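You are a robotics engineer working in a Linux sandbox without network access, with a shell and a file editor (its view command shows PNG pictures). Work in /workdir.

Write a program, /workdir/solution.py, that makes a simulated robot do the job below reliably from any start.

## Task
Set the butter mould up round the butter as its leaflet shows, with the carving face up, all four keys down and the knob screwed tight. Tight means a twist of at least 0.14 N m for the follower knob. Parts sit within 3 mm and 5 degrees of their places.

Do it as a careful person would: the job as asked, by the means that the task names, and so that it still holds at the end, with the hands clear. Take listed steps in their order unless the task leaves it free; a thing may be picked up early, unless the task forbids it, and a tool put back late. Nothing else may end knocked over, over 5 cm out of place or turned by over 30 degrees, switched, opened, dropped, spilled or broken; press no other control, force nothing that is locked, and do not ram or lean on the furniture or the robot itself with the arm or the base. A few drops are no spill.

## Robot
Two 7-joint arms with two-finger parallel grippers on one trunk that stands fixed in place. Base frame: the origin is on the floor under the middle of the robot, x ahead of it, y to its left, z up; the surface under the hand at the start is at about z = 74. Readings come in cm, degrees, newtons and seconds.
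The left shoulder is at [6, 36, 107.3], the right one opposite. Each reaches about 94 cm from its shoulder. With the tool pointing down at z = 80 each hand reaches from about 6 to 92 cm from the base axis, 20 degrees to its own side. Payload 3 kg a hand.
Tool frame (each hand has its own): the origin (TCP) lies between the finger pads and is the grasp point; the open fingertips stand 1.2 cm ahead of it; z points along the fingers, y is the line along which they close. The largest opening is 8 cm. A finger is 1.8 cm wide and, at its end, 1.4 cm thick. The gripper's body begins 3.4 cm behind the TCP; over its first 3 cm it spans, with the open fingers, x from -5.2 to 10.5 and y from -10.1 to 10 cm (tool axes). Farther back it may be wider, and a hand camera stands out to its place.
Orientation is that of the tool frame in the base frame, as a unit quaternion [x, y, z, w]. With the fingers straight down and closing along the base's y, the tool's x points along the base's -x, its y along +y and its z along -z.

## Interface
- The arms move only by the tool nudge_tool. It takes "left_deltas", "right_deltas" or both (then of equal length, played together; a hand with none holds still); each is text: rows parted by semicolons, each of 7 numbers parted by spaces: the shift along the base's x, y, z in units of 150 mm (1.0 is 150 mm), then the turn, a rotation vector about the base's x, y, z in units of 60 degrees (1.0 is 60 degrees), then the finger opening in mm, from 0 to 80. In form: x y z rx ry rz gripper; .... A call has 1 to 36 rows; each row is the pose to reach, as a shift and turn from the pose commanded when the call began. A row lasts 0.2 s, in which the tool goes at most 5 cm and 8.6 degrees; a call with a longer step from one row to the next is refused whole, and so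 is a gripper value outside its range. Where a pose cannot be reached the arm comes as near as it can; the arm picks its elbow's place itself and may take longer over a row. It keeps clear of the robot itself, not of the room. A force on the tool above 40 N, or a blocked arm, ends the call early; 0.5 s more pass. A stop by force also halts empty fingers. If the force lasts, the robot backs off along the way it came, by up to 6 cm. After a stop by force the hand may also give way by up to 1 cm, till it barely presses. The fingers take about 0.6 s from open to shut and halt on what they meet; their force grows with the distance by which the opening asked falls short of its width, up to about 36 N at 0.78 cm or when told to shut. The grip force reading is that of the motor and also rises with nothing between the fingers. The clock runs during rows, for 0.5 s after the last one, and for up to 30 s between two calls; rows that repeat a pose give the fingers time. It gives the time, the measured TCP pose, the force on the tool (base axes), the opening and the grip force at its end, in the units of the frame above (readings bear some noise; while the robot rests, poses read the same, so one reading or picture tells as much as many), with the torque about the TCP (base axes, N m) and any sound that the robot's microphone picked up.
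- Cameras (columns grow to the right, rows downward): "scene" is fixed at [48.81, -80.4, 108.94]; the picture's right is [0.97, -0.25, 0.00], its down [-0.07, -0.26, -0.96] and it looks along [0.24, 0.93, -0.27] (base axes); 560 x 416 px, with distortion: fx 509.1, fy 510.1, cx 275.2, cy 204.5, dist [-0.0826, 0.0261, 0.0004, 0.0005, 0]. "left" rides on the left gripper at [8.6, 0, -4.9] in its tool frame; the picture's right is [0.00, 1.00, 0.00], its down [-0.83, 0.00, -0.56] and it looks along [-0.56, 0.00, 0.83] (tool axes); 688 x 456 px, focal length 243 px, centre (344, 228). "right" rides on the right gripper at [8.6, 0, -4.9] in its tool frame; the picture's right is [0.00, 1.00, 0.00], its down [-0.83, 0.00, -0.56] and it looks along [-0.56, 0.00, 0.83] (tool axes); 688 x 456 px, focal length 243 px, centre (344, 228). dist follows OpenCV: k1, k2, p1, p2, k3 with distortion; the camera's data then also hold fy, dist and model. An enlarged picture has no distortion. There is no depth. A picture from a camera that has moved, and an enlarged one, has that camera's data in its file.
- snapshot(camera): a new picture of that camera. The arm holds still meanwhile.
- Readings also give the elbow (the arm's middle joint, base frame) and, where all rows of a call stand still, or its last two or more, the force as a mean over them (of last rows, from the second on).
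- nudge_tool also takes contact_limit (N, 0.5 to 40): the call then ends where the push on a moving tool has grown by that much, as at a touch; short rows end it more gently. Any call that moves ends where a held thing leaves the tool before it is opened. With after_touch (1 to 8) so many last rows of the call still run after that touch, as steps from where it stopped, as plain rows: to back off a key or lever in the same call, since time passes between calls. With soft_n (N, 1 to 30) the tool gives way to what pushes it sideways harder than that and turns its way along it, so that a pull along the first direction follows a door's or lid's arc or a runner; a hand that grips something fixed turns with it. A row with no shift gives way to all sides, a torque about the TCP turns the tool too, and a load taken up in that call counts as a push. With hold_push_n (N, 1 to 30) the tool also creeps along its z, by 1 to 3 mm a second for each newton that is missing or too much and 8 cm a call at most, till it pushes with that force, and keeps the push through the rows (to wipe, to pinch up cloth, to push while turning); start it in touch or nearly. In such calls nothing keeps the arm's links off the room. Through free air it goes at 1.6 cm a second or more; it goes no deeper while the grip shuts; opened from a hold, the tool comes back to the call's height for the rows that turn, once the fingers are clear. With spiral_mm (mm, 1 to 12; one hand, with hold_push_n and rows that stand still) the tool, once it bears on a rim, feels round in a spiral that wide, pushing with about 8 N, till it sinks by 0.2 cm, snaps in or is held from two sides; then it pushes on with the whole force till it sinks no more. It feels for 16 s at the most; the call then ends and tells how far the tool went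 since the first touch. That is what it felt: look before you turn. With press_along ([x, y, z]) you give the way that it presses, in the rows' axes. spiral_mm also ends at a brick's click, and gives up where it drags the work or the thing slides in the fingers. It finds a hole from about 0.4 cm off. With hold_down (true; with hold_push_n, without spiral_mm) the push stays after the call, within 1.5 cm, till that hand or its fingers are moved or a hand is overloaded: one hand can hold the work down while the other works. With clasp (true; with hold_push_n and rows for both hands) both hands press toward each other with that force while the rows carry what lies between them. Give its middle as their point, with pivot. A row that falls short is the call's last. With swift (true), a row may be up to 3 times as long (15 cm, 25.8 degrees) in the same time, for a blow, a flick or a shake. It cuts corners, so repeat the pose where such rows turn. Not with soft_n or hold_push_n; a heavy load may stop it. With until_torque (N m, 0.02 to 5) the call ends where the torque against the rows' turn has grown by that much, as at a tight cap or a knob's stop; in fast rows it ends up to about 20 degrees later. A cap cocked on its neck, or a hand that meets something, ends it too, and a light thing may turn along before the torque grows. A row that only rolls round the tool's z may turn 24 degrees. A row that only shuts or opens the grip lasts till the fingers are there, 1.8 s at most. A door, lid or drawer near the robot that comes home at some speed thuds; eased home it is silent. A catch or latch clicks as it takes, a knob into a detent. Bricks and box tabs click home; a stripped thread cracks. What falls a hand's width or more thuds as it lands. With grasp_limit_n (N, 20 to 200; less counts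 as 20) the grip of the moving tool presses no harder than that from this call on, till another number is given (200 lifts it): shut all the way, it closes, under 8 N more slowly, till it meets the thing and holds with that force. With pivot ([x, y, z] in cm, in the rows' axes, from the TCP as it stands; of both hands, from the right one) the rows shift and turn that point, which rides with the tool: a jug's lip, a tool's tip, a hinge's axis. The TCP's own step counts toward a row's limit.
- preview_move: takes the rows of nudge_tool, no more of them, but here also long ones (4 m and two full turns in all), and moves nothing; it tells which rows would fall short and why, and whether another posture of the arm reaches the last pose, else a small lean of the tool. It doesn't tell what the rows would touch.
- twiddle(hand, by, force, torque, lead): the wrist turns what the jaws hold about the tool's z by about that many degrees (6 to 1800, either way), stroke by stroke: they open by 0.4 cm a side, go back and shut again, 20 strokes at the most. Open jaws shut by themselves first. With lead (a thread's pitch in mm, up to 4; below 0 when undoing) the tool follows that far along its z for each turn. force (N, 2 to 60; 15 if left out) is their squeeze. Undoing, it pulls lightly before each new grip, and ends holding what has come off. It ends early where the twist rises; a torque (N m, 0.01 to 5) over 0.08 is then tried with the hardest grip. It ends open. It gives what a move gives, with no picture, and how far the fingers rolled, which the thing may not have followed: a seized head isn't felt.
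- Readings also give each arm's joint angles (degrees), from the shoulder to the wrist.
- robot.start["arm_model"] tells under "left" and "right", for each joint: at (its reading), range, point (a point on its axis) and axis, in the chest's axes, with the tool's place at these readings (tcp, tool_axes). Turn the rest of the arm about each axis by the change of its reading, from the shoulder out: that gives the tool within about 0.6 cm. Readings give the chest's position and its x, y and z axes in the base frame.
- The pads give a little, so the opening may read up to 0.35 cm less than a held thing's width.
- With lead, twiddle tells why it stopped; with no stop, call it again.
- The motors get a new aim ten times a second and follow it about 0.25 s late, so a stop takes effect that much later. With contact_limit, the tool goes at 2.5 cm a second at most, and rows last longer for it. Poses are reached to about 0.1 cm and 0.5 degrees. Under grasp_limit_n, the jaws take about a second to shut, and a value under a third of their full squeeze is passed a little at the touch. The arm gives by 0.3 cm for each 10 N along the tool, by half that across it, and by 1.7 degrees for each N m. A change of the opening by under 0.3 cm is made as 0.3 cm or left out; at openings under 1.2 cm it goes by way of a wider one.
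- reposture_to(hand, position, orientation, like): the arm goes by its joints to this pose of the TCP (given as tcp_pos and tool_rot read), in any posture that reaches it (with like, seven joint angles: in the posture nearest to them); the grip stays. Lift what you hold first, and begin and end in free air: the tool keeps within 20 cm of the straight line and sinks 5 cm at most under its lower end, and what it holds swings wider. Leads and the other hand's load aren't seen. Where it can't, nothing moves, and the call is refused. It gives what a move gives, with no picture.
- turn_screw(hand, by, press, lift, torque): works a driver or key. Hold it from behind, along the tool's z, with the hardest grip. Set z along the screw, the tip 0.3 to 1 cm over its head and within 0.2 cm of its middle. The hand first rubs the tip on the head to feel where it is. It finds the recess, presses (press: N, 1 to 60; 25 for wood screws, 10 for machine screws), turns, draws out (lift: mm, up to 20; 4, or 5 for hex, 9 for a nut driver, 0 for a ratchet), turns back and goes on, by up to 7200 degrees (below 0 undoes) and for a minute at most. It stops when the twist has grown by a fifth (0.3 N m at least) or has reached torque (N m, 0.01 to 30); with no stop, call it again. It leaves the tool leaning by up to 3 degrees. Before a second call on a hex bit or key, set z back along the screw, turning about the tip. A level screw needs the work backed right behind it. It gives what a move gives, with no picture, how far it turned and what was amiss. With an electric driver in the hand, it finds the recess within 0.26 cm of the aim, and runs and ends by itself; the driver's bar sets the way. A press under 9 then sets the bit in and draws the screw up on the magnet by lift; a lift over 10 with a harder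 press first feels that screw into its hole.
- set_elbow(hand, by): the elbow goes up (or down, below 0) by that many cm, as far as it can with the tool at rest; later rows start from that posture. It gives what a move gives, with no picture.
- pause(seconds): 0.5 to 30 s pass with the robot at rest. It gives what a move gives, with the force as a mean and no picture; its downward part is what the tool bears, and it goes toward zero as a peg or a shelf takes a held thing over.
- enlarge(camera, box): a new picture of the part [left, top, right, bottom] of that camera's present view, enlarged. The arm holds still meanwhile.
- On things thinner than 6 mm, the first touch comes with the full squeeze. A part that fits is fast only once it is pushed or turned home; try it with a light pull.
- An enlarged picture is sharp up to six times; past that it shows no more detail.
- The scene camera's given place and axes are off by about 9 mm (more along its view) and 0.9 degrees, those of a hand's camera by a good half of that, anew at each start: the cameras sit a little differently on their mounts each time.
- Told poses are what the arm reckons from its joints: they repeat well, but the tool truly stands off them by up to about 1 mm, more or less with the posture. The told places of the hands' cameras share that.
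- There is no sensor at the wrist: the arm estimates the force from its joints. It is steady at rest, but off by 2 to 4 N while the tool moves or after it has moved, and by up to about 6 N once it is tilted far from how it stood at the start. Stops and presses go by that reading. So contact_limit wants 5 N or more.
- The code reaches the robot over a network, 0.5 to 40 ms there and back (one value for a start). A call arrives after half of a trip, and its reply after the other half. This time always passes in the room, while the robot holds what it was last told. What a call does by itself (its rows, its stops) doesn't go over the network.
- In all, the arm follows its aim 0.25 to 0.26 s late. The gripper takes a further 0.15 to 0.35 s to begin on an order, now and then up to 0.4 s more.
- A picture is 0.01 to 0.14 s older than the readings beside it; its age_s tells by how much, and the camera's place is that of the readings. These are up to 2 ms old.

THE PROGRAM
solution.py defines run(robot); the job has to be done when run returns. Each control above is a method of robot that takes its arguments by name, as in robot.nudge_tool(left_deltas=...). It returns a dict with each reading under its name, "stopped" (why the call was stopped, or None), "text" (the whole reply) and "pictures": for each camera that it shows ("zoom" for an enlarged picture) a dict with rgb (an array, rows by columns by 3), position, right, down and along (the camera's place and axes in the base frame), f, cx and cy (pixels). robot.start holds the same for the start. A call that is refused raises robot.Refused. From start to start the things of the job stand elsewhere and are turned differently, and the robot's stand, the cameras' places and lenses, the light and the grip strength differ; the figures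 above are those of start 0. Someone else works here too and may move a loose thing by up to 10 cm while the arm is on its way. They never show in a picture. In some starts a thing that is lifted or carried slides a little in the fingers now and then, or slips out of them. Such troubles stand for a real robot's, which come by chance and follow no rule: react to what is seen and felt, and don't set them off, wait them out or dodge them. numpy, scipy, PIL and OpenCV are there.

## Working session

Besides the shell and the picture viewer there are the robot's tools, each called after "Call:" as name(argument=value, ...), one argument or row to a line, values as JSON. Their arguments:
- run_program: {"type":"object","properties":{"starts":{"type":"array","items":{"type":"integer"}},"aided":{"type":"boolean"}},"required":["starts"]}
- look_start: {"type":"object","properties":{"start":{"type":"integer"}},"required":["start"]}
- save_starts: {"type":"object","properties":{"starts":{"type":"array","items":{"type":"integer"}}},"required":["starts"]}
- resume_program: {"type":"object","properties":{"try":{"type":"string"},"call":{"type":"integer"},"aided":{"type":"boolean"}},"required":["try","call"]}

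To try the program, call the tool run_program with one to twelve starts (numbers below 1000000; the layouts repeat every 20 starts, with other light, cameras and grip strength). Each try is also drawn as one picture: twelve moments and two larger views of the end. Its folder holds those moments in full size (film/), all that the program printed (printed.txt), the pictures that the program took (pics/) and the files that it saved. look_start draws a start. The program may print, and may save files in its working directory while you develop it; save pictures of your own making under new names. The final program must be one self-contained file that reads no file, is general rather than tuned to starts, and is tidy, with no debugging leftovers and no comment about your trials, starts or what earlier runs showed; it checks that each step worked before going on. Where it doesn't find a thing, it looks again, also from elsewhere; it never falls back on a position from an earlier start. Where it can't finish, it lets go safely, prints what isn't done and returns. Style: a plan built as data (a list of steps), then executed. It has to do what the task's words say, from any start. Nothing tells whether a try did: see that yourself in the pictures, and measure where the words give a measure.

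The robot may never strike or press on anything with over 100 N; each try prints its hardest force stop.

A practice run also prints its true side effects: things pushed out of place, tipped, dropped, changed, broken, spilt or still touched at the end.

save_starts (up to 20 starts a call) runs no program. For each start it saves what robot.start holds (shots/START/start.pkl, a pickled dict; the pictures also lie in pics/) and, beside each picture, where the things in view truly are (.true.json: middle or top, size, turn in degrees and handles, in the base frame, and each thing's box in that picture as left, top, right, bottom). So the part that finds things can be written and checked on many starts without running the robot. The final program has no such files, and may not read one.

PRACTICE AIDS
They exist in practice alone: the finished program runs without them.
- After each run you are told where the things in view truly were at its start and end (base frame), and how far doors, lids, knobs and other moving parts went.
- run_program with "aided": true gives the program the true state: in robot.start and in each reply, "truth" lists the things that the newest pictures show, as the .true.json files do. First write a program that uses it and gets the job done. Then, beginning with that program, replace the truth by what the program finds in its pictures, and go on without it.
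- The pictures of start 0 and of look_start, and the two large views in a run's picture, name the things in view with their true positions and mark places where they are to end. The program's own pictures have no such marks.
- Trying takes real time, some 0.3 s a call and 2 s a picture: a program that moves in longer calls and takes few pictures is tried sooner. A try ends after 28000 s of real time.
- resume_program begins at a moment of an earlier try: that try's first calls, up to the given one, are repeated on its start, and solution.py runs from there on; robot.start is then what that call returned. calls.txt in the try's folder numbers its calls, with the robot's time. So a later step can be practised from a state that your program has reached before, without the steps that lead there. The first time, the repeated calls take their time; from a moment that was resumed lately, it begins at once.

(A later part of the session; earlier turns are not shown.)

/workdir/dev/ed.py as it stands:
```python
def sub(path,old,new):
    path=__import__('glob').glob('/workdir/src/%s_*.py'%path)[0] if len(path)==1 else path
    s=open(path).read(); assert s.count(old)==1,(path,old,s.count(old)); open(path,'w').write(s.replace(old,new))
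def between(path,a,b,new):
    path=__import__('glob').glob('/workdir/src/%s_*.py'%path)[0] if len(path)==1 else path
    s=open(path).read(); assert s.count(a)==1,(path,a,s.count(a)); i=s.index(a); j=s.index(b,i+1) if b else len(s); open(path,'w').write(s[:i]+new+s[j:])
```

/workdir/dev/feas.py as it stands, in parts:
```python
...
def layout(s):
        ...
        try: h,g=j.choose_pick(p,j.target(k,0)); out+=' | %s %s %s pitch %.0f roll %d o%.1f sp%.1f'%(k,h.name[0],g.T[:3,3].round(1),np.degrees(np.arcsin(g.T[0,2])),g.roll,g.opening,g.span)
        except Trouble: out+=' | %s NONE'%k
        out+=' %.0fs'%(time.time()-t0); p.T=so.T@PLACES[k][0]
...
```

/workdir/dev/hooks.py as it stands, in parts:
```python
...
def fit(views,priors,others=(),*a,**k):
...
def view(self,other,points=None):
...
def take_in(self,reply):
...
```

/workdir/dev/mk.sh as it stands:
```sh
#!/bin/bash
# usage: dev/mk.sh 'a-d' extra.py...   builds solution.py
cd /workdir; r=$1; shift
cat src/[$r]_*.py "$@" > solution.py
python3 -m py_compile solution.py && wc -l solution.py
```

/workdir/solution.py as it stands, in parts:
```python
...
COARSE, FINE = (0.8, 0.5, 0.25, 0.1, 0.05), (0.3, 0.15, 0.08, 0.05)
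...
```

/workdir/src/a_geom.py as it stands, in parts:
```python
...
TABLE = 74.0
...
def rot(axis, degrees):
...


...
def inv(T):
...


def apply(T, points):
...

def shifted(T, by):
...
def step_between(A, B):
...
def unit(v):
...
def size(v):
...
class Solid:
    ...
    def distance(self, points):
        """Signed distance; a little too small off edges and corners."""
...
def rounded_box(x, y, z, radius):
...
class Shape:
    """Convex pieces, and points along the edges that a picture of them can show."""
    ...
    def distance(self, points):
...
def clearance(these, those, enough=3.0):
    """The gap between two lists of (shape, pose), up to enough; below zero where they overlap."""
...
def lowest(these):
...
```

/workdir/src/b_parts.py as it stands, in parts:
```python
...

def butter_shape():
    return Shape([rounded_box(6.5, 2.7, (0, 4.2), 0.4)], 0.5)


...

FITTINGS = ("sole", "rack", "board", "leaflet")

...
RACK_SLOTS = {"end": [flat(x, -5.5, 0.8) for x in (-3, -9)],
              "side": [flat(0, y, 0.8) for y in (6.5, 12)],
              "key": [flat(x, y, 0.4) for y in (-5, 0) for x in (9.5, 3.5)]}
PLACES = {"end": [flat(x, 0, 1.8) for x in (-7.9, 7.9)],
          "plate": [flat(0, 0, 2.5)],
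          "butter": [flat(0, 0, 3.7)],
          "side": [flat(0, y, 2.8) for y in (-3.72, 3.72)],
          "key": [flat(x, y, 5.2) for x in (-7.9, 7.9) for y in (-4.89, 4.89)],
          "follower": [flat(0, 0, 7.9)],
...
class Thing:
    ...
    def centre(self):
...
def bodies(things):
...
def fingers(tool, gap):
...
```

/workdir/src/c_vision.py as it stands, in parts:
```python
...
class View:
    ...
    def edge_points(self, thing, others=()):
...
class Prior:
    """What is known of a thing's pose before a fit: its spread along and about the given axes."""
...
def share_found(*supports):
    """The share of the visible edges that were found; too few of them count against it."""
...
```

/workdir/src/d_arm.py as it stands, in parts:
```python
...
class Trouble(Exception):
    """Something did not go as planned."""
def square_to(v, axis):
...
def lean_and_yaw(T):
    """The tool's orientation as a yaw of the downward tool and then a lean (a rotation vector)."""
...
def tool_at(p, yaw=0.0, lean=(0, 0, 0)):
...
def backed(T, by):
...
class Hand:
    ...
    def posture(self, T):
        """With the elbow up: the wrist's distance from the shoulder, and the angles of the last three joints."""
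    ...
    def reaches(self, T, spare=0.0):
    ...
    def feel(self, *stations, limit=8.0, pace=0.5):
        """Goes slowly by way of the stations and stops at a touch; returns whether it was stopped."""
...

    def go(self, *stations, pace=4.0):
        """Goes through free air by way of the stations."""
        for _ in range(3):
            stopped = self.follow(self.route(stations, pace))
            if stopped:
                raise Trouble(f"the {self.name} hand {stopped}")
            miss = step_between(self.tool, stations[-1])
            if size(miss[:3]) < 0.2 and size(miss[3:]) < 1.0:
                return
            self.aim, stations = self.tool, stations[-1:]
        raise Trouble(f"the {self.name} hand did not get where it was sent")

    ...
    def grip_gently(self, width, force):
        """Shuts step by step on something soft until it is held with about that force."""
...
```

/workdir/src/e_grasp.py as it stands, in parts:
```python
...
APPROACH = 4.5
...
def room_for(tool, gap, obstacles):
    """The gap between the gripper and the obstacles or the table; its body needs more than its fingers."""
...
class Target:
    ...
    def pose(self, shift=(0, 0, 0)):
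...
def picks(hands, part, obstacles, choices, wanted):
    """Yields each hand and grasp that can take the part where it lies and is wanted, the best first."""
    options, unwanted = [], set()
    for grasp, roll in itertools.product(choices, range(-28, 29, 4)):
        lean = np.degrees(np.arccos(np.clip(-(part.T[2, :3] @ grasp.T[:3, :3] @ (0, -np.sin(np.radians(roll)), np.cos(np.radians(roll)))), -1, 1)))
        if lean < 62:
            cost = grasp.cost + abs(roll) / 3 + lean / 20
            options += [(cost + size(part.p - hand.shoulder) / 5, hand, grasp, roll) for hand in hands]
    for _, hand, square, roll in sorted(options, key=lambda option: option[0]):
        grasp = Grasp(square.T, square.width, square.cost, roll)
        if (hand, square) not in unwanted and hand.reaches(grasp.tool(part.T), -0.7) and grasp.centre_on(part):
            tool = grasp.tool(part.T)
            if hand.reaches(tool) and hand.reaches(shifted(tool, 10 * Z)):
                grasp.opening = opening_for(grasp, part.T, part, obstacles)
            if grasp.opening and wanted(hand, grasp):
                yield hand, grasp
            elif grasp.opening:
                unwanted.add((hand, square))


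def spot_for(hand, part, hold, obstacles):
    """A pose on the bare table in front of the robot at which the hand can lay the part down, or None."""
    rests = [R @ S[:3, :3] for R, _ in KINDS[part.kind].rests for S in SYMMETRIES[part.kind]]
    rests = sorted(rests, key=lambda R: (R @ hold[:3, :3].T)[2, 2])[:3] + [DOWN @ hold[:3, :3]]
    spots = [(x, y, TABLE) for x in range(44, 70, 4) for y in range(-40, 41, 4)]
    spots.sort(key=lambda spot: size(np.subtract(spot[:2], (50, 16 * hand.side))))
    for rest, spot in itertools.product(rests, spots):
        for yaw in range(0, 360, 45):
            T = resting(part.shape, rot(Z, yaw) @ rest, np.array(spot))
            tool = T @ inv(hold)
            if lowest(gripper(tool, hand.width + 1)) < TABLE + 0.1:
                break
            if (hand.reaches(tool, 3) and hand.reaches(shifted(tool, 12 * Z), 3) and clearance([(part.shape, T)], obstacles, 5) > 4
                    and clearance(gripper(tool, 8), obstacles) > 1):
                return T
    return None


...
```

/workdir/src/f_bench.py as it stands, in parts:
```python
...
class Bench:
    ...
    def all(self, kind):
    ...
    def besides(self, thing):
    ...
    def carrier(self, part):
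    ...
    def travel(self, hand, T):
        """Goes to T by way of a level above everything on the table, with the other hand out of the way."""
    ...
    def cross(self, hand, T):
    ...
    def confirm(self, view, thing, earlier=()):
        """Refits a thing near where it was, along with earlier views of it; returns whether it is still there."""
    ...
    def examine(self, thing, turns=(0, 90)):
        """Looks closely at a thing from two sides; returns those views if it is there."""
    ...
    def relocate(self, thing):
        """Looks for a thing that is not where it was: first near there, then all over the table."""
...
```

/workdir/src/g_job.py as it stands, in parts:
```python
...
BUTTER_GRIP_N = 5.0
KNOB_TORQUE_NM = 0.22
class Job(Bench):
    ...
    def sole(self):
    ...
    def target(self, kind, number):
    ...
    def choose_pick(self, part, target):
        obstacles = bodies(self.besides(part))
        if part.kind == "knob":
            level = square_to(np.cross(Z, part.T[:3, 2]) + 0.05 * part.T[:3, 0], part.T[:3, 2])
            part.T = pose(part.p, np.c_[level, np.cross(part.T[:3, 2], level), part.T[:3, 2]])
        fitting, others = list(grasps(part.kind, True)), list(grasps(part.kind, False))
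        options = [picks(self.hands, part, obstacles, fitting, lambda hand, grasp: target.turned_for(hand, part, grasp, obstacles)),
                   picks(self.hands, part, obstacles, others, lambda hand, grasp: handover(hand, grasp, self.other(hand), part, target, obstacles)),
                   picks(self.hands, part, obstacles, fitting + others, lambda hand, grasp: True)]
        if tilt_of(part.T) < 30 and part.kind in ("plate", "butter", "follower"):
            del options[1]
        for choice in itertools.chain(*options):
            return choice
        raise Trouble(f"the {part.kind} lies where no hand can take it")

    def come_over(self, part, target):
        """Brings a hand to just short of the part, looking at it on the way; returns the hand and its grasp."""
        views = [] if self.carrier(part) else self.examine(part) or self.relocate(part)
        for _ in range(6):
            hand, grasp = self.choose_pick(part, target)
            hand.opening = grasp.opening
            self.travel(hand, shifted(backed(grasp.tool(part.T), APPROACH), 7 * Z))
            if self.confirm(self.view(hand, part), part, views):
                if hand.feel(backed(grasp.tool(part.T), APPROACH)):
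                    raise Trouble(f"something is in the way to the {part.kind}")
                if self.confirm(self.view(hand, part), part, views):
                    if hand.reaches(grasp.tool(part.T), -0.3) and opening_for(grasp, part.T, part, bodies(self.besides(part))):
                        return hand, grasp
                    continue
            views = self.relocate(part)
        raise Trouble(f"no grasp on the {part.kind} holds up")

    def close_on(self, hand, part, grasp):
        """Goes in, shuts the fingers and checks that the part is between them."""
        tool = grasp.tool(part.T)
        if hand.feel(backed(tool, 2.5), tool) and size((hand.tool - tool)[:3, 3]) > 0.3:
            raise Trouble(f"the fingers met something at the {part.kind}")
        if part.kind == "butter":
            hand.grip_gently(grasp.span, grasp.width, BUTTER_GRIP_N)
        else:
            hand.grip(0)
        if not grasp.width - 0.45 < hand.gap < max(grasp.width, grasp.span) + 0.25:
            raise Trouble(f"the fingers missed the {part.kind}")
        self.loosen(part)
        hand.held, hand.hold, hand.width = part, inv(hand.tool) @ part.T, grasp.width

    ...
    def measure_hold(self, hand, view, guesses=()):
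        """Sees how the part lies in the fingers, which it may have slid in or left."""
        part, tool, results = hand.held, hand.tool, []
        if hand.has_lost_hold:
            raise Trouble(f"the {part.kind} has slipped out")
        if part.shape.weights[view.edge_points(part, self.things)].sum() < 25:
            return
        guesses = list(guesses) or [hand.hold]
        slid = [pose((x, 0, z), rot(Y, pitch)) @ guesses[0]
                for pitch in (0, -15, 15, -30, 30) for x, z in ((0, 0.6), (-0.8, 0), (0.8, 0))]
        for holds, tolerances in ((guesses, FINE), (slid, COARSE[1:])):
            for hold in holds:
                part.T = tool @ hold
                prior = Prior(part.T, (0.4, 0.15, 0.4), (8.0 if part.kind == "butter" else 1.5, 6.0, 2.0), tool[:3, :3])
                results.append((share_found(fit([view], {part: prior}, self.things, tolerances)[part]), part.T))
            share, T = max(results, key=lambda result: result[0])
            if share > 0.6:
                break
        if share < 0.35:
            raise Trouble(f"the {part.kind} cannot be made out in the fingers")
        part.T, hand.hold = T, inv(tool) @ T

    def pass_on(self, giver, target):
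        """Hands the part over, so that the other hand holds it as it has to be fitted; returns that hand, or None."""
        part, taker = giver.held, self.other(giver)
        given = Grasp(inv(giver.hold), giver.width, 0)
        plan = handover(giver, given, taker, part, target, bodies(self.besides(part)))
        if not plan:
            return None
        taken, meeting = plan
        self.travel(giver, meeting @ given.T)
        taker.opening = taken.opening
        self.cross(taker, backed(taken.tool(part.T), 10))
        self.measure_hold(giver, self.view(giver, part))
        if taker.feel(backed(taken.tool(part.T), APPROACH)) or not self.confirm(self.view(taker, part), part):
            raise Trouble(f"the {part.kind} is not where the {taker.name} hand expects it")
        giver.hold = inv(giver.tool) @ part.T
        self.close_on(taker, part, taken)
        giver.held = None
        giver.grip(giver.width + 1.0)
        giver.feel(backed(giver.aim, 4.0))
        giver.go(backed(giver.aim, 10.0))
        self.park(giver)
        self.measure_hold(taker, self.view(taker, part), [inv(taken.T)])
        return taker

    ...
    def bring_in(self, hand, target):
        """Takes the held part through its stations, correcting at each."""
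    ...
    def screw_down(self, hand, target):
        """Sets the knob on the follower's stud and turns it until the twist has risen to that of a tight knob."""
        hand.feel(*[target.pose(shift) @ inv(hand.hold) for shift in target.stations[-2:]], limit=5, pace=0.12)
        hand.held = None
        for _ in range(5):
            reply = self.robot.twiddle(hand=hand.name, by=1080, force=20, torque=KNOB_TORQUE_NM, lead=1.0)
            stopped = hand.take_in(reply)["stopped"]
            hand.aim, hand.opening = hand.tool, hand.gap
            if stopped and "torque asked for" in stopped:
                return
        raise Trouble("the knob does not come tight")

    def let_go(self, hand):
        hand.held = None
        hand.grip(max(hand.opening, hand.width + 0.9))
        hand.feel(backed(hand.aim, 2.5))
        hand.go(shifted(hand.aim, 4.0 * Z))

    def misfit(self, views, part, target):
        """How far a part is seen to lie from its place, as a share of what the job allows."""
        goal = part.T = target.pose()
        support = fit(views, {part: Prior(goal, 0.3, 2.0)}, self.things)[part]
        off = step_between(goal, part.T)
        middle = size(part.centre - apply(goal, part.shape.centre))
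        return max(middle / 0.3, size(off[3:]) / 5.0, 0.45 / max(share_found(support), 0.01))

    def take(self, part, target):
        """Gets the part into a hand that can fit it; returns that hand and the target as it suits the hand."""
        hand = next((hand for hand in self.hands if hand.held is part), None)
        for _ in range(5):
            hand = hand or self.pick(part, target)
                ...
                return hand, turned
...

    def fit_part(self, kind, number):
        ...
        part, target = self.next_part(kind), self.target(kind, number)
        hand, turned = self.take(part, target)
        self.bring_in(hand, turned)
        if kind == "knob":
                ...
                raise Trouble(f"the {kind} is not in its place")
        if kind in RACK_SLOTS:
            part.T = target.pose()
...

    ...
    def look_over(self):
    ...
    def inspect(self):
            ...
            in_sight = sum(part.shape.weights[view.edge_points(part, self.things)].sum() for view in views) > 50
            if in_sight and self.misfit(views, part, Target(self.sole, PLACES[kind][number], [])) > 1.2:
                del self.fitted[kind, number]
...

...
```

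```bash
cd /workdir; export OMP_NUM_THREADS=1 OPENBLAS_NUM_THREADS=1; python3 - <<'E'
exec(open('/workdir/dev/ed.py').read())
sub('b','''def butter_shape():
    return Shape([rounded_box(6.5, 2.7, (0, 4.2), 0.4)], 0.5)''','''def butter_shape(width=5.4):
    return Shape([rounded_box(6.5, width / 2, (0, 4.2), 0.4)], 0.5)''')
sub('b','''FITTINGS = ("sole",''','''SQUEEZED_BUTTER = butter_shape(5.18)
FITTINGS = ("sole",''')
between('g','        part, tool, results = hand.held, hand.tool, []','    def pass_on','''        if hand.has_lost_hold:
            raise Trouble(f"the {hand.held.kind} has slipped out")
        part, others, tool, results = Thing(hand.held.kind, hand.held.T), self.besides(hand.held), hand.tool, []
        if part.kind == "butter" and hand.width > 5:
            part.shape = SQUEEZED_BUTTER
        if part.shape.weights[view.edge_points(part, others)].sum() < 25:
            return
        guesses = list(guesses) or [hand.hold]
        slid = [pose((x, 0, z), rot(Y, pitch)) @ guesses[0]
                for pitch in (0, -15, 15, -30, 30) for x, z in ((0, 0.6), (-0.8, 0), (0.8, 0))]
        for holds, tolerances in ((guesses, FINE), (slid, COARSE[1:])):
            for hold in holds:
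                part.T = tool @ hold
                prior = Prior(part.T, (0.4, 0.15, 0.4), (8.0 if part.kind == "butter" else 1.5, 6.0, 2.0), tool[:3, :3])
                results.append((share_found(fit([view], {part: prior}, others, tolerances)[part]), part.T))
            share, T = max(results, key=lambda result: result[0])
            if share > 0.6:
                break
        if share < 0.35:
            raise Trouble(f"the {part.kind} cannot be made out in the fingers")
        hand.held.T, hand.hold = T, inv(tool) @ T

''')
sub('g','hand.grip_gently(grasp.span, grasp.width, BUTTER_GRIP_N)','hand.grip_gently(grasp.span, BUTTER_GRIP_N)')
sub('g','''        for choice in itertools.chain(*options):
            return choice
        raise Trouble(f"the {part.kind} lies where no hand can take it")
''','''        return next(itertools.chain(*options), (None, None))

    def draw_nearer(self, part):
        """Hooks the fingertips behind a part that is hard to reach and slides it in; returns whether that could be tried."""
        for hand, opening, tools in hooks(self.hands, part, self.besides(part)):
            hand.opening = opening
            self.travel(hand, backed(tools[0], APPROACH + 2))
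            if hand.reach_in(tools[0]):
                hand.feel(*tools[1:], pace=0.3)
                part.T = shifted(part.T, (hand.tool - tools[0])[:3, 3] * [1, 1, 0.5])
                hand.feel(shifted(hand.aim, 0.8 * unit((tools[0] - tools[-1])[:3, 3] * [1, 1, 0])))
            hand.feel(backed(hand.aim, APPROACH))
            return True
        return False
''')
sub('g','''            hand, grasp = self.choose_pick(part, target)
            hand.opening = grasp.opening
''','''            hand, grasp = self.choose_pick(part, target)
            if (not grasp or part.kind == "butter" and grasp.roll) and not self.carrier(part) and self.draw_nearer(part):
                views = self.examine(part) or self.relocate(part)
                continue
            if not grasp:
                raise Trouble(f"the {part.kind} lies where no hand can take it")
            hand.opening = grasp.opening
''')
sub('g','''        tool = grasp.tool(part.T)
        if hand.feel(backed(tool, 2.5), tool) and size((hand.tool - tool)[:3, 3]) > 0.3:
            raise''','''        tool = grasp.tool(part.T)
        if not hand.reach_in(backed(tool, 2.5), tool):
            raise''')
sub('d','''    def go(self, *stations''','''    def reach_in(self, *stations):
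        """Feels its way to the last station, trying once more after a touch; returns whether it got there."""
        if self.feel(*stations):
            self.feel(stations[-1])
        return size((self.tool - stations[-1])[:3, 3]) < 0.3

    def go(self, *stations''')
sub('e','''def spot_for(''','''def hooks(hands, part, others):
    """Yields a hand, an opening and the tool's stations for sliding the part toward that hand, fingertips behind it."""
    hand, obstacles = min(hands, key=lambda hand: size(part.p - hand.shoulder)), bodies(others)
    inward = square_to(hand.shoulder - part.p, Z)
    way = max((square_to(s * axis, Z) for axis in part.T[:3, :3].T for s in (1, -1) if abs(axis[2]) < 0.6), key=inward.dot)
    points = apply(part.T, part.shape.corners) - part.centre
    ahead = points @ way
    front_foot = part.centre[2] + points[ahead > 0, 2].min()
    back_top = points[ahead < ahead.min() + 0.5, 2].max()
    opening = np.clip(0.45 * np.ptp(points @ np.cross(way, Z)) - 1.5, 0, 6)
    steps = [t for t in others if t.kind in FITTINGS and apply(t.T, t.shape.corners)[:, 2].max() < front_foot + 0.2]
    rise = max(0.0, min(front_foot, TABLE + 1.3) - lowest(bodies([part]))) * Z
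    walls = bodies([t for t in others if t not in steps])
    room = min(0.3, clearance(bodies([part]), walls) - 0.05)
    for length in (9.0, 7.0, 5.0):
        if any(clearance([(part.shape, shifted(part.T, d * way))], walls) < room for d in np.arange(1.0, length + 1)):
            continue
        for lean, depth in itertools.product(range(0, 33, 4), (1.0, 0.6, 0.2, -0.2, -0.5)):
            at_edge = tool_at(part.centre + ahead.min() * way + (back_top - depth) * Z,
                              np.degrees(np.arctan2(-way[1], -way[0])), lean * np.cross(Z, way))
            behind = (shifted(at_edge, -d * way) for d in np.arange(0.6, 3.0, 0.15))
            tool = next((T for T in behind if clearance(fingers(T, opening), bodies([part])) > 0.3), at_edge)
            tools = [tool, shifted(tool, 0.5 * way), shifted(tool, 3.5 * way + rise), shifted(tool, length * way + rise)]
            if (all(hand.reaches(T) and room_for(T, opening, obstacles) > 0.15 for T in tools + [backed(tool, APPROACH)])
                    and room_for(shifted(tool, 0.4 * way), opening, bodies([part])) > -0.2):
                yield hand, opening, tools


def spot_for(''')
between('g','        hand.held = None\n        for _ in range(5):','    def let_go','''        hand.held, lean = None, lean_and_yaw(hand.aim)[0]
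        on_head = apply(target.pose(), (0, 0, 3.45))
        for _ in range(12):
            reply = self.robot.twiddle(hand=hand.name, by=450, force=20, torque=KNOB_TORQUE_NM, lead=1.3)
            stopped = hand.take_in(reply)["stopped"]
            hand.aim, hand.opening = hand.tool, hand.gap
            if stopped and "torque asked for" in stopped:
                return
            hand.feel(tool_at(on_head, lean_and_yaw(hand.aim)[1], lean))
        raise Trouble("the knob does not come tight")

''')
between('g','    def misfit(','    def take(','''    def misfit(self, views, part, target):
        """How far a part is seen to lie from its place; a turn, or edges that are missing, count as a distance."""
        goal = part.T = target.pose()
        support = fit(views, {part: Prior(goal, (0.3, 0.3, 0.005 if part.kind == "butter" else 0.3), 2.0)}, self.things)[part]
        middle = size(part.centre - apply(goal, part.shape.centre))
        return max(middle, 0.06 * size(step_between(goal, part.T)[3:]), 0.6 - 0.7 * share_found(support))

''')
between('g','        hand, turned = self.take(part, target)\n        self.bring_in','        if kind in RACK_SLOTS:','''        for allowed in (0.17, 0.22, 0.27) if kind == "butter" else (0.27,):
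            hand, turned = self.take(part, target)
            self.bring_in(hand, turned)
            if kind == "knob":
                self.screw_down(hand, turned)
            self.let_go(hand)
            views = [self.view(hand, part)]
            self.confirm(views[0], self.sole)
            if self.misfit(views, part, target) < allowed:
                break
            views = self.look_over()
            if self.misfit(views, part, target) < allowed:
                break
        else:
            raise Trouble(f"the {kind} is not in its place")
''')
sub('g','PLACES[kind][number], [])) > 1.2:','PLACES[kind][number], [])) > 0.4:')
E
sed -i "s/^trace(Job,'choose_pick'.*/trace(Job,'choose_pick',post=lambda s,a,r:'%s %s J%s'%(fmt(a[0]),fmt(r),r[0] and np.array(r[0].posture(r[1].tool(a[0].T)))))/; s/\"relocate\",/\"relocate\",\"draw_nearer\",/" dev/hooks.py
sed -i 's/^        except Trouble: out/        except (Trouble,AttributeError): out/' dev/feas.py
cat > /tmp/t.py <<'E'
exec(open('/workdir/dev/feas.py').read().split("if __name__")[0])
for s in (1,2,11,12,14,9):
    j,_=layout(s); b=j.all('butter')[0]; j.all('plate')[0].T=j.sole.T@PLACES['plate'][0]; t0=time.time()
    r=next(hooks(j.hands,b,j.besides(b)),None)
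    print(s,b.centre,r and (r[0].name,round(r[1],1),[T[:3,3].round(1) for T in r[2][::3]],r[2][0][:3,2],np.round(r[0].posture(r[2][0]))),'%.1fs'%(time.time()-t0))
E
python3 /tmp/t.py | sed -E 's/ +/ /g; s/array//g'
```

```text
1 [ 88.404 -29.467 76.704] ('right', np.float64(4.4), [([ 92.8, -29.4, 78. ]), ([ 87.8, -29.5, 79.1])], ([ 0.469, 0.002, -0.883]), ([71., 4., 30., 7.])) 0.6s
2 [ 87.945 -25.152 76.741] ('right', np.float64(4.4), [([ 92.1, -25. , 78.6]), ([ 87.1, -25.2, 79.9])], ([ 0.469, 0.014, -0.883]), ([71., 5., 29., 10.])) 0.6s
11 [ 88.5 -35.9 77.4] None 0.6s
12 [ 87.7 -33. 77.4] ('right', np.float64(4.4), [([ 91.3, -32. , 80. ]), ([ 82.7, -34.4, 80. ])], ([ 0.329, 0.094, -0.94 ]), ([ 71., 7., 42., -18.])) 0.1s
14 [ 90.4 -32.4 77.4] None 0.6s
9 [ 87.7 -20. 77.4] None 0.6s
```

```bash
cd /workdir; export OMP_NUM_THREADS=1 OPENBLAS_NUM_THREADS=1; python3 - <<'E'
exec(open('/workdir/dev/ed.py').read())
sub('e','''            at_edge = tool_at(part.centre + ahead.min() * way + (back_top - depth) * Z,
                              np.degrees(np.arctan2(-way[1], -way[0])), lean * np.cross(Z, way))
''','''            at_edge = tool_at(part.centre + ahead.min() * way + (back_top - depth) * Z, yaw, lean * np.cross(Z, way))
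''')
sub('e','''            tools = [tool, shifted(tool, 0.5 * way), shifted(tool, 3.5 * way + rise), shifted(tool, length * way + rise)]
''','''            tools = [tool_at(tool[:3, 3] + d * way + rise * (d > 1), yaw, max(0.0, lean - 2.5 * d) * np.cross(Z, way))
                     for d in (0.0, 0.5, 3.5, length)]
''')
sub('e','''    points = apply(part.T, part.shape.corners) - part.centre
''','''    yaw = np.degrees(np.arctan2(-way[1], -way[0]))
    points = apply(part.T, part.shape.corners) - part.centre
''')
sub('g','part.kind == "butter" and grasp.roll)','part.kind == "butter" and abs(grasp.roll) > 4)')
E
python3 /tmp/t.py | sed -E 's/ +/ /g; s/array//g' | head -2; dev/mk.sh a-h dev/hooks.py
```

```text
1 [ 88.404 -29.467 76.704] ('right', np.float64(4.4), [([ 92.8, -29.4, 78. ]), ([ 83.8, -29.5, 79.1])], ([ 0.469, 0.002, -0.883]), ([71., 4., 30., 7.])) 0.2s
2 [ 87.945 -25.152 76.741] ('right', np.float64(4.4), [([ 92.1, -25. , 78.6]), ([ 83.1, -25.3, 79.9])], ([ 0.469, 0.014, -0.883]), ([71., 5., 29., 10.])) 0.2s
1802 solution.py
```

Call:
run_program(
  starts=[41,42,52,54],
  aided=true,
)

```text
start 41: the program ran to its end; ended at 695 s after 406 calls; force stops 0; side effects: bm butter broken; picture: runs/019_start41/film.png
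truly, at the start (base frame, cm): mould sole middle [65.7, -5.8, 75.4], turned 96.0 degrees; mould end middle [64.9, 32.1, 78.5], turned -87.0 degrees; mould side middle [77.3, 23.6, 78.0], turned -87.0 degrees; mould end middle [65.2, 26.1, 78.5], turned -87.0 degrees; mould side middle [82.8, 23.9, 78.0], turned -87.0 degrees; mould key middle [71.0, 19.8, 77.2], turned -87.0 degrees; mould key middle [71.2, 13.8, 77.2], turned -87.0 degrees; mould key middle [66.0, 19.6, 77.2], turned -87.0 degrees; mould key middle [66.2, 13.6, 77.2], turned -87.0 degrees; carved print plate middle [71.0, -31.0, 75.8], turned -90.0 degrees; butter block middle [88.3, -29.5, 76.7], turned -90.0 degrees; mould follower middle [56.7, -34.7, 76.8], turned 110.0 degrees; follower knob middle [51.4, 16.8, 75.8], turned 152.0 degrees; mould parts board middle [71.0, -31.0, 74.6], turned -90.0 degrees; mould rack middle [70.8, 23.3, 74.9], turned -87.0 degrees; striped shirt middle [72.2, 49.6, 77.0], its own corners (two of the hem, then the upper outer ends) [[73.3, 46.4, 74.9], [74.0, 49.0, 74.1], [80.8, 55.4, 74.1], [62.2, 46.9, 74.2]], the middle of its top edge [70.5, 53.9, 74.2], 21% lying open
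truly, at the end (base frame, cm): mould sole middle [60.3, -5.4, 75.4], turned 97.0 degrees; mould end middle [59.4, 2.5, 79.5], turned 97.0 degrees; mould side middle [77.3, 23.6, 78.0], turned -87.0 degrees; mould end middle [61.3, -13.2, 79.5], turned -83.0 degrees; mould side middle [82.8, 23.9, 78.0], turned -87.0 degrees; mould key middle [71.0, 19.8, 77.2], turned -87.0 degrees; mould key middle [71.2, 13.8, 77.2], turned -87.0 degrees; mould key middle [66.0, 19.6, 77.2], turned -87.0 degrees; mould key middle [66.2, 13.6, 77.2], turned -87.0 degrees; carved print plate middle [60.3, -5.4, 77.1], turned -83.0 degrees; butter block middle [80.0, -29.6, 77.4], turned -90.0 degrees; mould follower middle [56.7, -34.7, 76.8], turned 110.0 degrees; follower knob middle [51.4, 16.8, 75.8], turned 152.0 degrees; striped shirt middle [72.2, 49.6, 77.0], its own corners (two of the hem, then the upper outer ends) [[73.3, 46.4, 74.9], [74.0, 49.0, 74.1], [80.8, 55.4, 74.1], [62.2, 46.9, 74.2]], the middle of its top edge [70.5, 53.9, 74.2], 21% lying open; mould parts board middle [71.0, -31.0, 74.6], turned -90.0 degrees; mould rack middle [70.8, 23.3, 74.9], turned -87.0 degrees
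fit part butter 0: the fingers missed the butter
fit part butter 0: no grasp on the butter holds up
fit part butter 0: no grasp on the butter holds up
fit part butter 0: no grasp on the butter holds up
fit part butter 0: no grasp on the butter holds up
Not done: fit part butter 0; fit part side 0; fit part side 1; fit part key 0; fit part key 1; fit part key 2; fit part key 3; fit part follower 0; fit part knob 0; inspect

start 42: the program ran to its end; ended at 676 s after 306 calls; force stops 0; side effects: none; picture: runs/019_start42/film.png
truly, at the start (base frame, cm): mould sole middle [74.1, -0.3, 75.4], turned -100.0 degrees; mould end middle [66.6, 37.2, 78.5], turned -92.0 degrees; mould side middle [78.3, 27.8, 78.0], turned -92.0 degrees; mould end middle [66.4, 31.2, 78.5], turned -92.0 degrees; mould side middle [83.8, 27.6, 78.0], turned -92.0 degrees; mould key middle [71.7, 24.5, 77.2], turned -92.0 degrees; mould key middle [71.5, 18.5, 77.2], turned -92.0 degrees; mould key middle [66.7, 24.7, 77.2], turned -92.0 degrees; mould key middle [66.5, 18.7, 77.2], turned -92.0 degrees; carved print plate middle [69.1, -35.7, 75.8], turned -27.0 degrees; butter block middle [87.9, -25.2, 76.8], turned 91.0 degrees; mould follower middle [52.5, -29.9, 76.4], turned -11.0 degrees; follower knob middle [59.7, 19.0, 77.6], turned -74.0 degrees; mould parts board middle [71.4, -27.5, 74.6], turned -89.0 degrees
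truly, at the end (base frame, cm): mould sole middle [63.9, -0.4, 75.4], turned -100.0 degrees; mould end middle [65.4, 7.4, 79.5], turned 80.0 degrees; mould side middle [67.6, -1.1, 80.0], turned -100.0 degrees; mould end middle [62.5, -8.2, 79.5], turned 80.0 degrees; mould side middle [60.3, 0.3, 80.0], turned -100.0 degrees; mould key middle [71.7, 24.4, 77.2], turned -92.0 degrees; mould key middle [71.5, 18.4, 77.2], turned -92.0 degrees; mould key middle [66.7, 24.6, 77.2], turned -92.0 degrees; mould key middle [66.7, 18.8, 77.2], turned -92.0 degrees; butter block middle [63.9, -0.4, 79.8], turned 80.0 degrees; mould follower middle [52.5, -29.9, 76.4], turned -11.0 degrees; follower knob middle [60.0, 19.0, 77.6], turned -12.0 degrees; striped shirt middle [72.2, 54.6, 77.0], its own corners (two of the hem, then the upper outer ends) [[73.3, 51.4, 74.9], [74.0, 54.0, 74.1], [80.8, 60.4, 74.1], [62.2, 51.9, 74.2]], the middle of its top edge [70.5, 58.9, 74.2], 21% lying open; mould rack middle [71.8, 27.9, 74.9], turned -92.0 degrees; mould parts board middle [71.4, -27.5, 74.6], turned -89.0 degrees
fit part key 0: the left hand stopped in row 4 (left hand): the held thing left the tool; the commanded pose is now the measured one
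fit part key 0: the sole cannot be found
fit part key 0: the sole cannot be found
fit part key 0: the sole cannot be found
fit part key 0: the sole cannot be found
Not done: fit part key 0; fit part key 1; fit part key 2; fit part key 3; fit part follower 0; fit part knob 0; inspect

start 52: the program ran to its end; ended at 680 s after 319 calls; force stops 0; side effects: none; picture: runs/019_start52/film.png
truly, at the start (base frame, cm): mould sole middle [72.9, 0.5, 75.4], turned 8.0 degrees; mould end middle [70.3, 36.6, 78.5], turned -85.0 degrees; mould side middle [83.0, 28.7, 78.0], turned -85.0 degrees; mould end middle [70.8, 30.6, 78.5], turned -85.0 degrees; mould side middle [88.5, 29.2, 78.0], turned -85.0 degrees; mould key middle [76.8, 24.6, 77.2], turned -85.0 degrees; mould key middle [77.4, 18.7, 77.2], turned -85.0 degrees; mould key middle [71.9, 24.2, 77.2], turned -85.0 degrees; mould key middle [72.4, 18.2, 77.2], turned -85.0 degrees; carved print plate middle [75.7, -31.5, 75.8], turned 113.0 degrees; butter block middle [87.7, -33.0, 77.4], turned -74.0 degrees; mould follower middle [59.1, -23.0, 76.4], turned -103.0 degrees; follower knob middle [54.2, 23.1, 75.7], turned -40.0 degrees; mould parts board middle [76.0, -26.0, 74.6], turned -90.0 degrees; mould rack middle [76.5, 28.1, 74.9], turned -85.0 degrees
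truly, at the end (base frame, cm): mould sole middle [65.1, 0.9, 75.4], turned 8.0 degrees; mould end middle [72.9, 2.0, 79.5], turned 8.0 degrees; mould side middle [65.8, -4.0, 80.0], turned 8.0 degrees; mould end middle [57.3, -0.2, 79.5], turned 8.0 degrees; mould side middle [64.5, 5.1, 80.0], turned 8.0 degrees; mould key middle [77.4, 24.7, 77.2], turned -84.0 degrees; mould key middle [78.0, 18.7, 77.2], turned -84.0 degrees; mould key middle [72.4, 24.2, 77.2], turned -84.0 degrees; mould key middle [73.0, 18.2, 77.2], turned -84.0 degrees; carved print plate middle [65.1, 0.9, 77.1], turned 8.0 degrees; butter block middle [65.4, -0.7, 79.8], turned -172.0 degrees; mould follower middle [59.1, -23.0, 76.4], turned -103.0 degrees; follower knob middle [54.2, 23.1, 75.7], turned -40.0 degrees; striped shirt middle [77.2, 54.6, 77.0], its own corners (two of the hem, then the upper outer ends) [[78.3, 51.4, 74.9], [79.0, 54.0, 74.1], [85.8, 60.4, 74.1], [67.2, 51.8, 74.2]], the middle of its top edge [75.5, 58.9, 74.2], 21% lying open; mould rack middle [77.0, 28.2, 74.9], turned -84.0 degrees; mould parts board middle [76.0, -26.0, 74.6], turned -90.0 degrees
fit part side 1: the side has slipped out
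fit part side 1: the sole cannot be found
fit part side 1: the sole cannot be found
fit part side 1: the sole cannot be found
fit part side 1: the sole cannot be found
Not done: fit part side 1; fit part key 0; fit part key 1; fit part key 2; fit part key 3; fit part follower 0; fit part knob 0; inspect

start 54: the program ran to its end; ended at 767 s after 342 calls; force stops 1, the hardest at 40 N; side effects: none; picture: runs/019_start54/film.png
truly, at the start (base frame, cm): mould sole middle [77.1, -4.4, 75.4], turned -88.0 degrees; mould end middle [71.2, 39.1, 78.5], turned -89.0 degrees; mould side middle [83.3, 30.3, 78.0], turned -89.0 degrees; mould end middle [71.3, 33.1, 78.5], turned -89.0 degrees; mould side middle [88.8, 30.4, 78.0], turned -89.0 degrees; mould key middle [76.8, 26.7, 77.2], turned -89.0 degrees; mould key middle [76.9, 20.7, 77.2], turned -89.0 degrees; mould key middle [71.8, 26.6, 77.2], turned -89.0 degrees; mould key middle [71.9, 20.6, 77.2], turned -89.0 degrees; carved print plate middle [78.3, -30.5, 75.8], turned -84.0 degrees; butter block middle [90.4, -32.4, 77.4], turned -41.0 degrees; mould follower middle [65.2, -26.1, 76.8], turned -10.0 degrees; follower knob middle [59.1, 20.8, 76.2], turned -134.0 degrees; mould rack middle [76.8, 30.2, 74.9], turned -89.0 degrees; mould parts board middle [78.3, -30.5, 74.6], turned -84.0 degrees; striped shirt middle [77.1, 54.6, 77.0], its own corners (two of the hem, then the upper outer ends) [[78.3, 51.4, 74.9], [79.0, 54.0, 74.1], [85.8, 60.4, 74.1], [67.2, 51.9, 74.2]], the middle of its top edge [75.5, 59.0, 74.2], 21% lying open
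truly, at the end (base frame, cm): mould sole middle [66.3, 0.4, 75.4], turned -87.0 degrees; mould end middle [65.9, 8.3, 79.5], turned 93.0 degrees; mould side middle [70.1, 0.6, 80.0], turned -87.0 degrees; mould end middle [66.8, -7.5, 79.5], turned 93.0 degrees; mould side middle [62.5, 0.2, 80.0], turned -87.0 degrees; mould key middle [60.9, 8.0, 82.0], turned 93.0 degrees; mould key middle [70.8, 8.5, 82.0], turned -87.0 degrees; mould key middle [61.8, -7.8, 82.0], turned 93.0 degrees; mould key middle [71.7, -7.2, 82.0], turned -87.0 degrees; carved print plate middle [66.3, 0.4, 77.1], turned -86.0 degrees; butter block middle [66.3, 0.3, 79.8], turned 93.0 degrees; mould follower middle [66.3, 0.3, 83.5], turned -85.0 degrees; follower knob middle [66.3, 0.3, 86.7], turned 134.0 degrees; striped shirt middle [77.1, 54.6, 77.0], its own corners (two of the hem, then the upper outer ends) [[78.3, 51.4, 74.9], [79.0, 54.0, 74.1], [85.8, 60.4, 74.1], [67.2, 51.9, 74.2]], the middle of its top edge [75.5, 59.0, 74.2], 21% lying open; mould rack middle [77.2, 30.2, 74.9], turned -89.0 degrees; mould parts board middle [78.3, -30.5, 74.6], turned -84.0 degrees
The mould is set up.
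```

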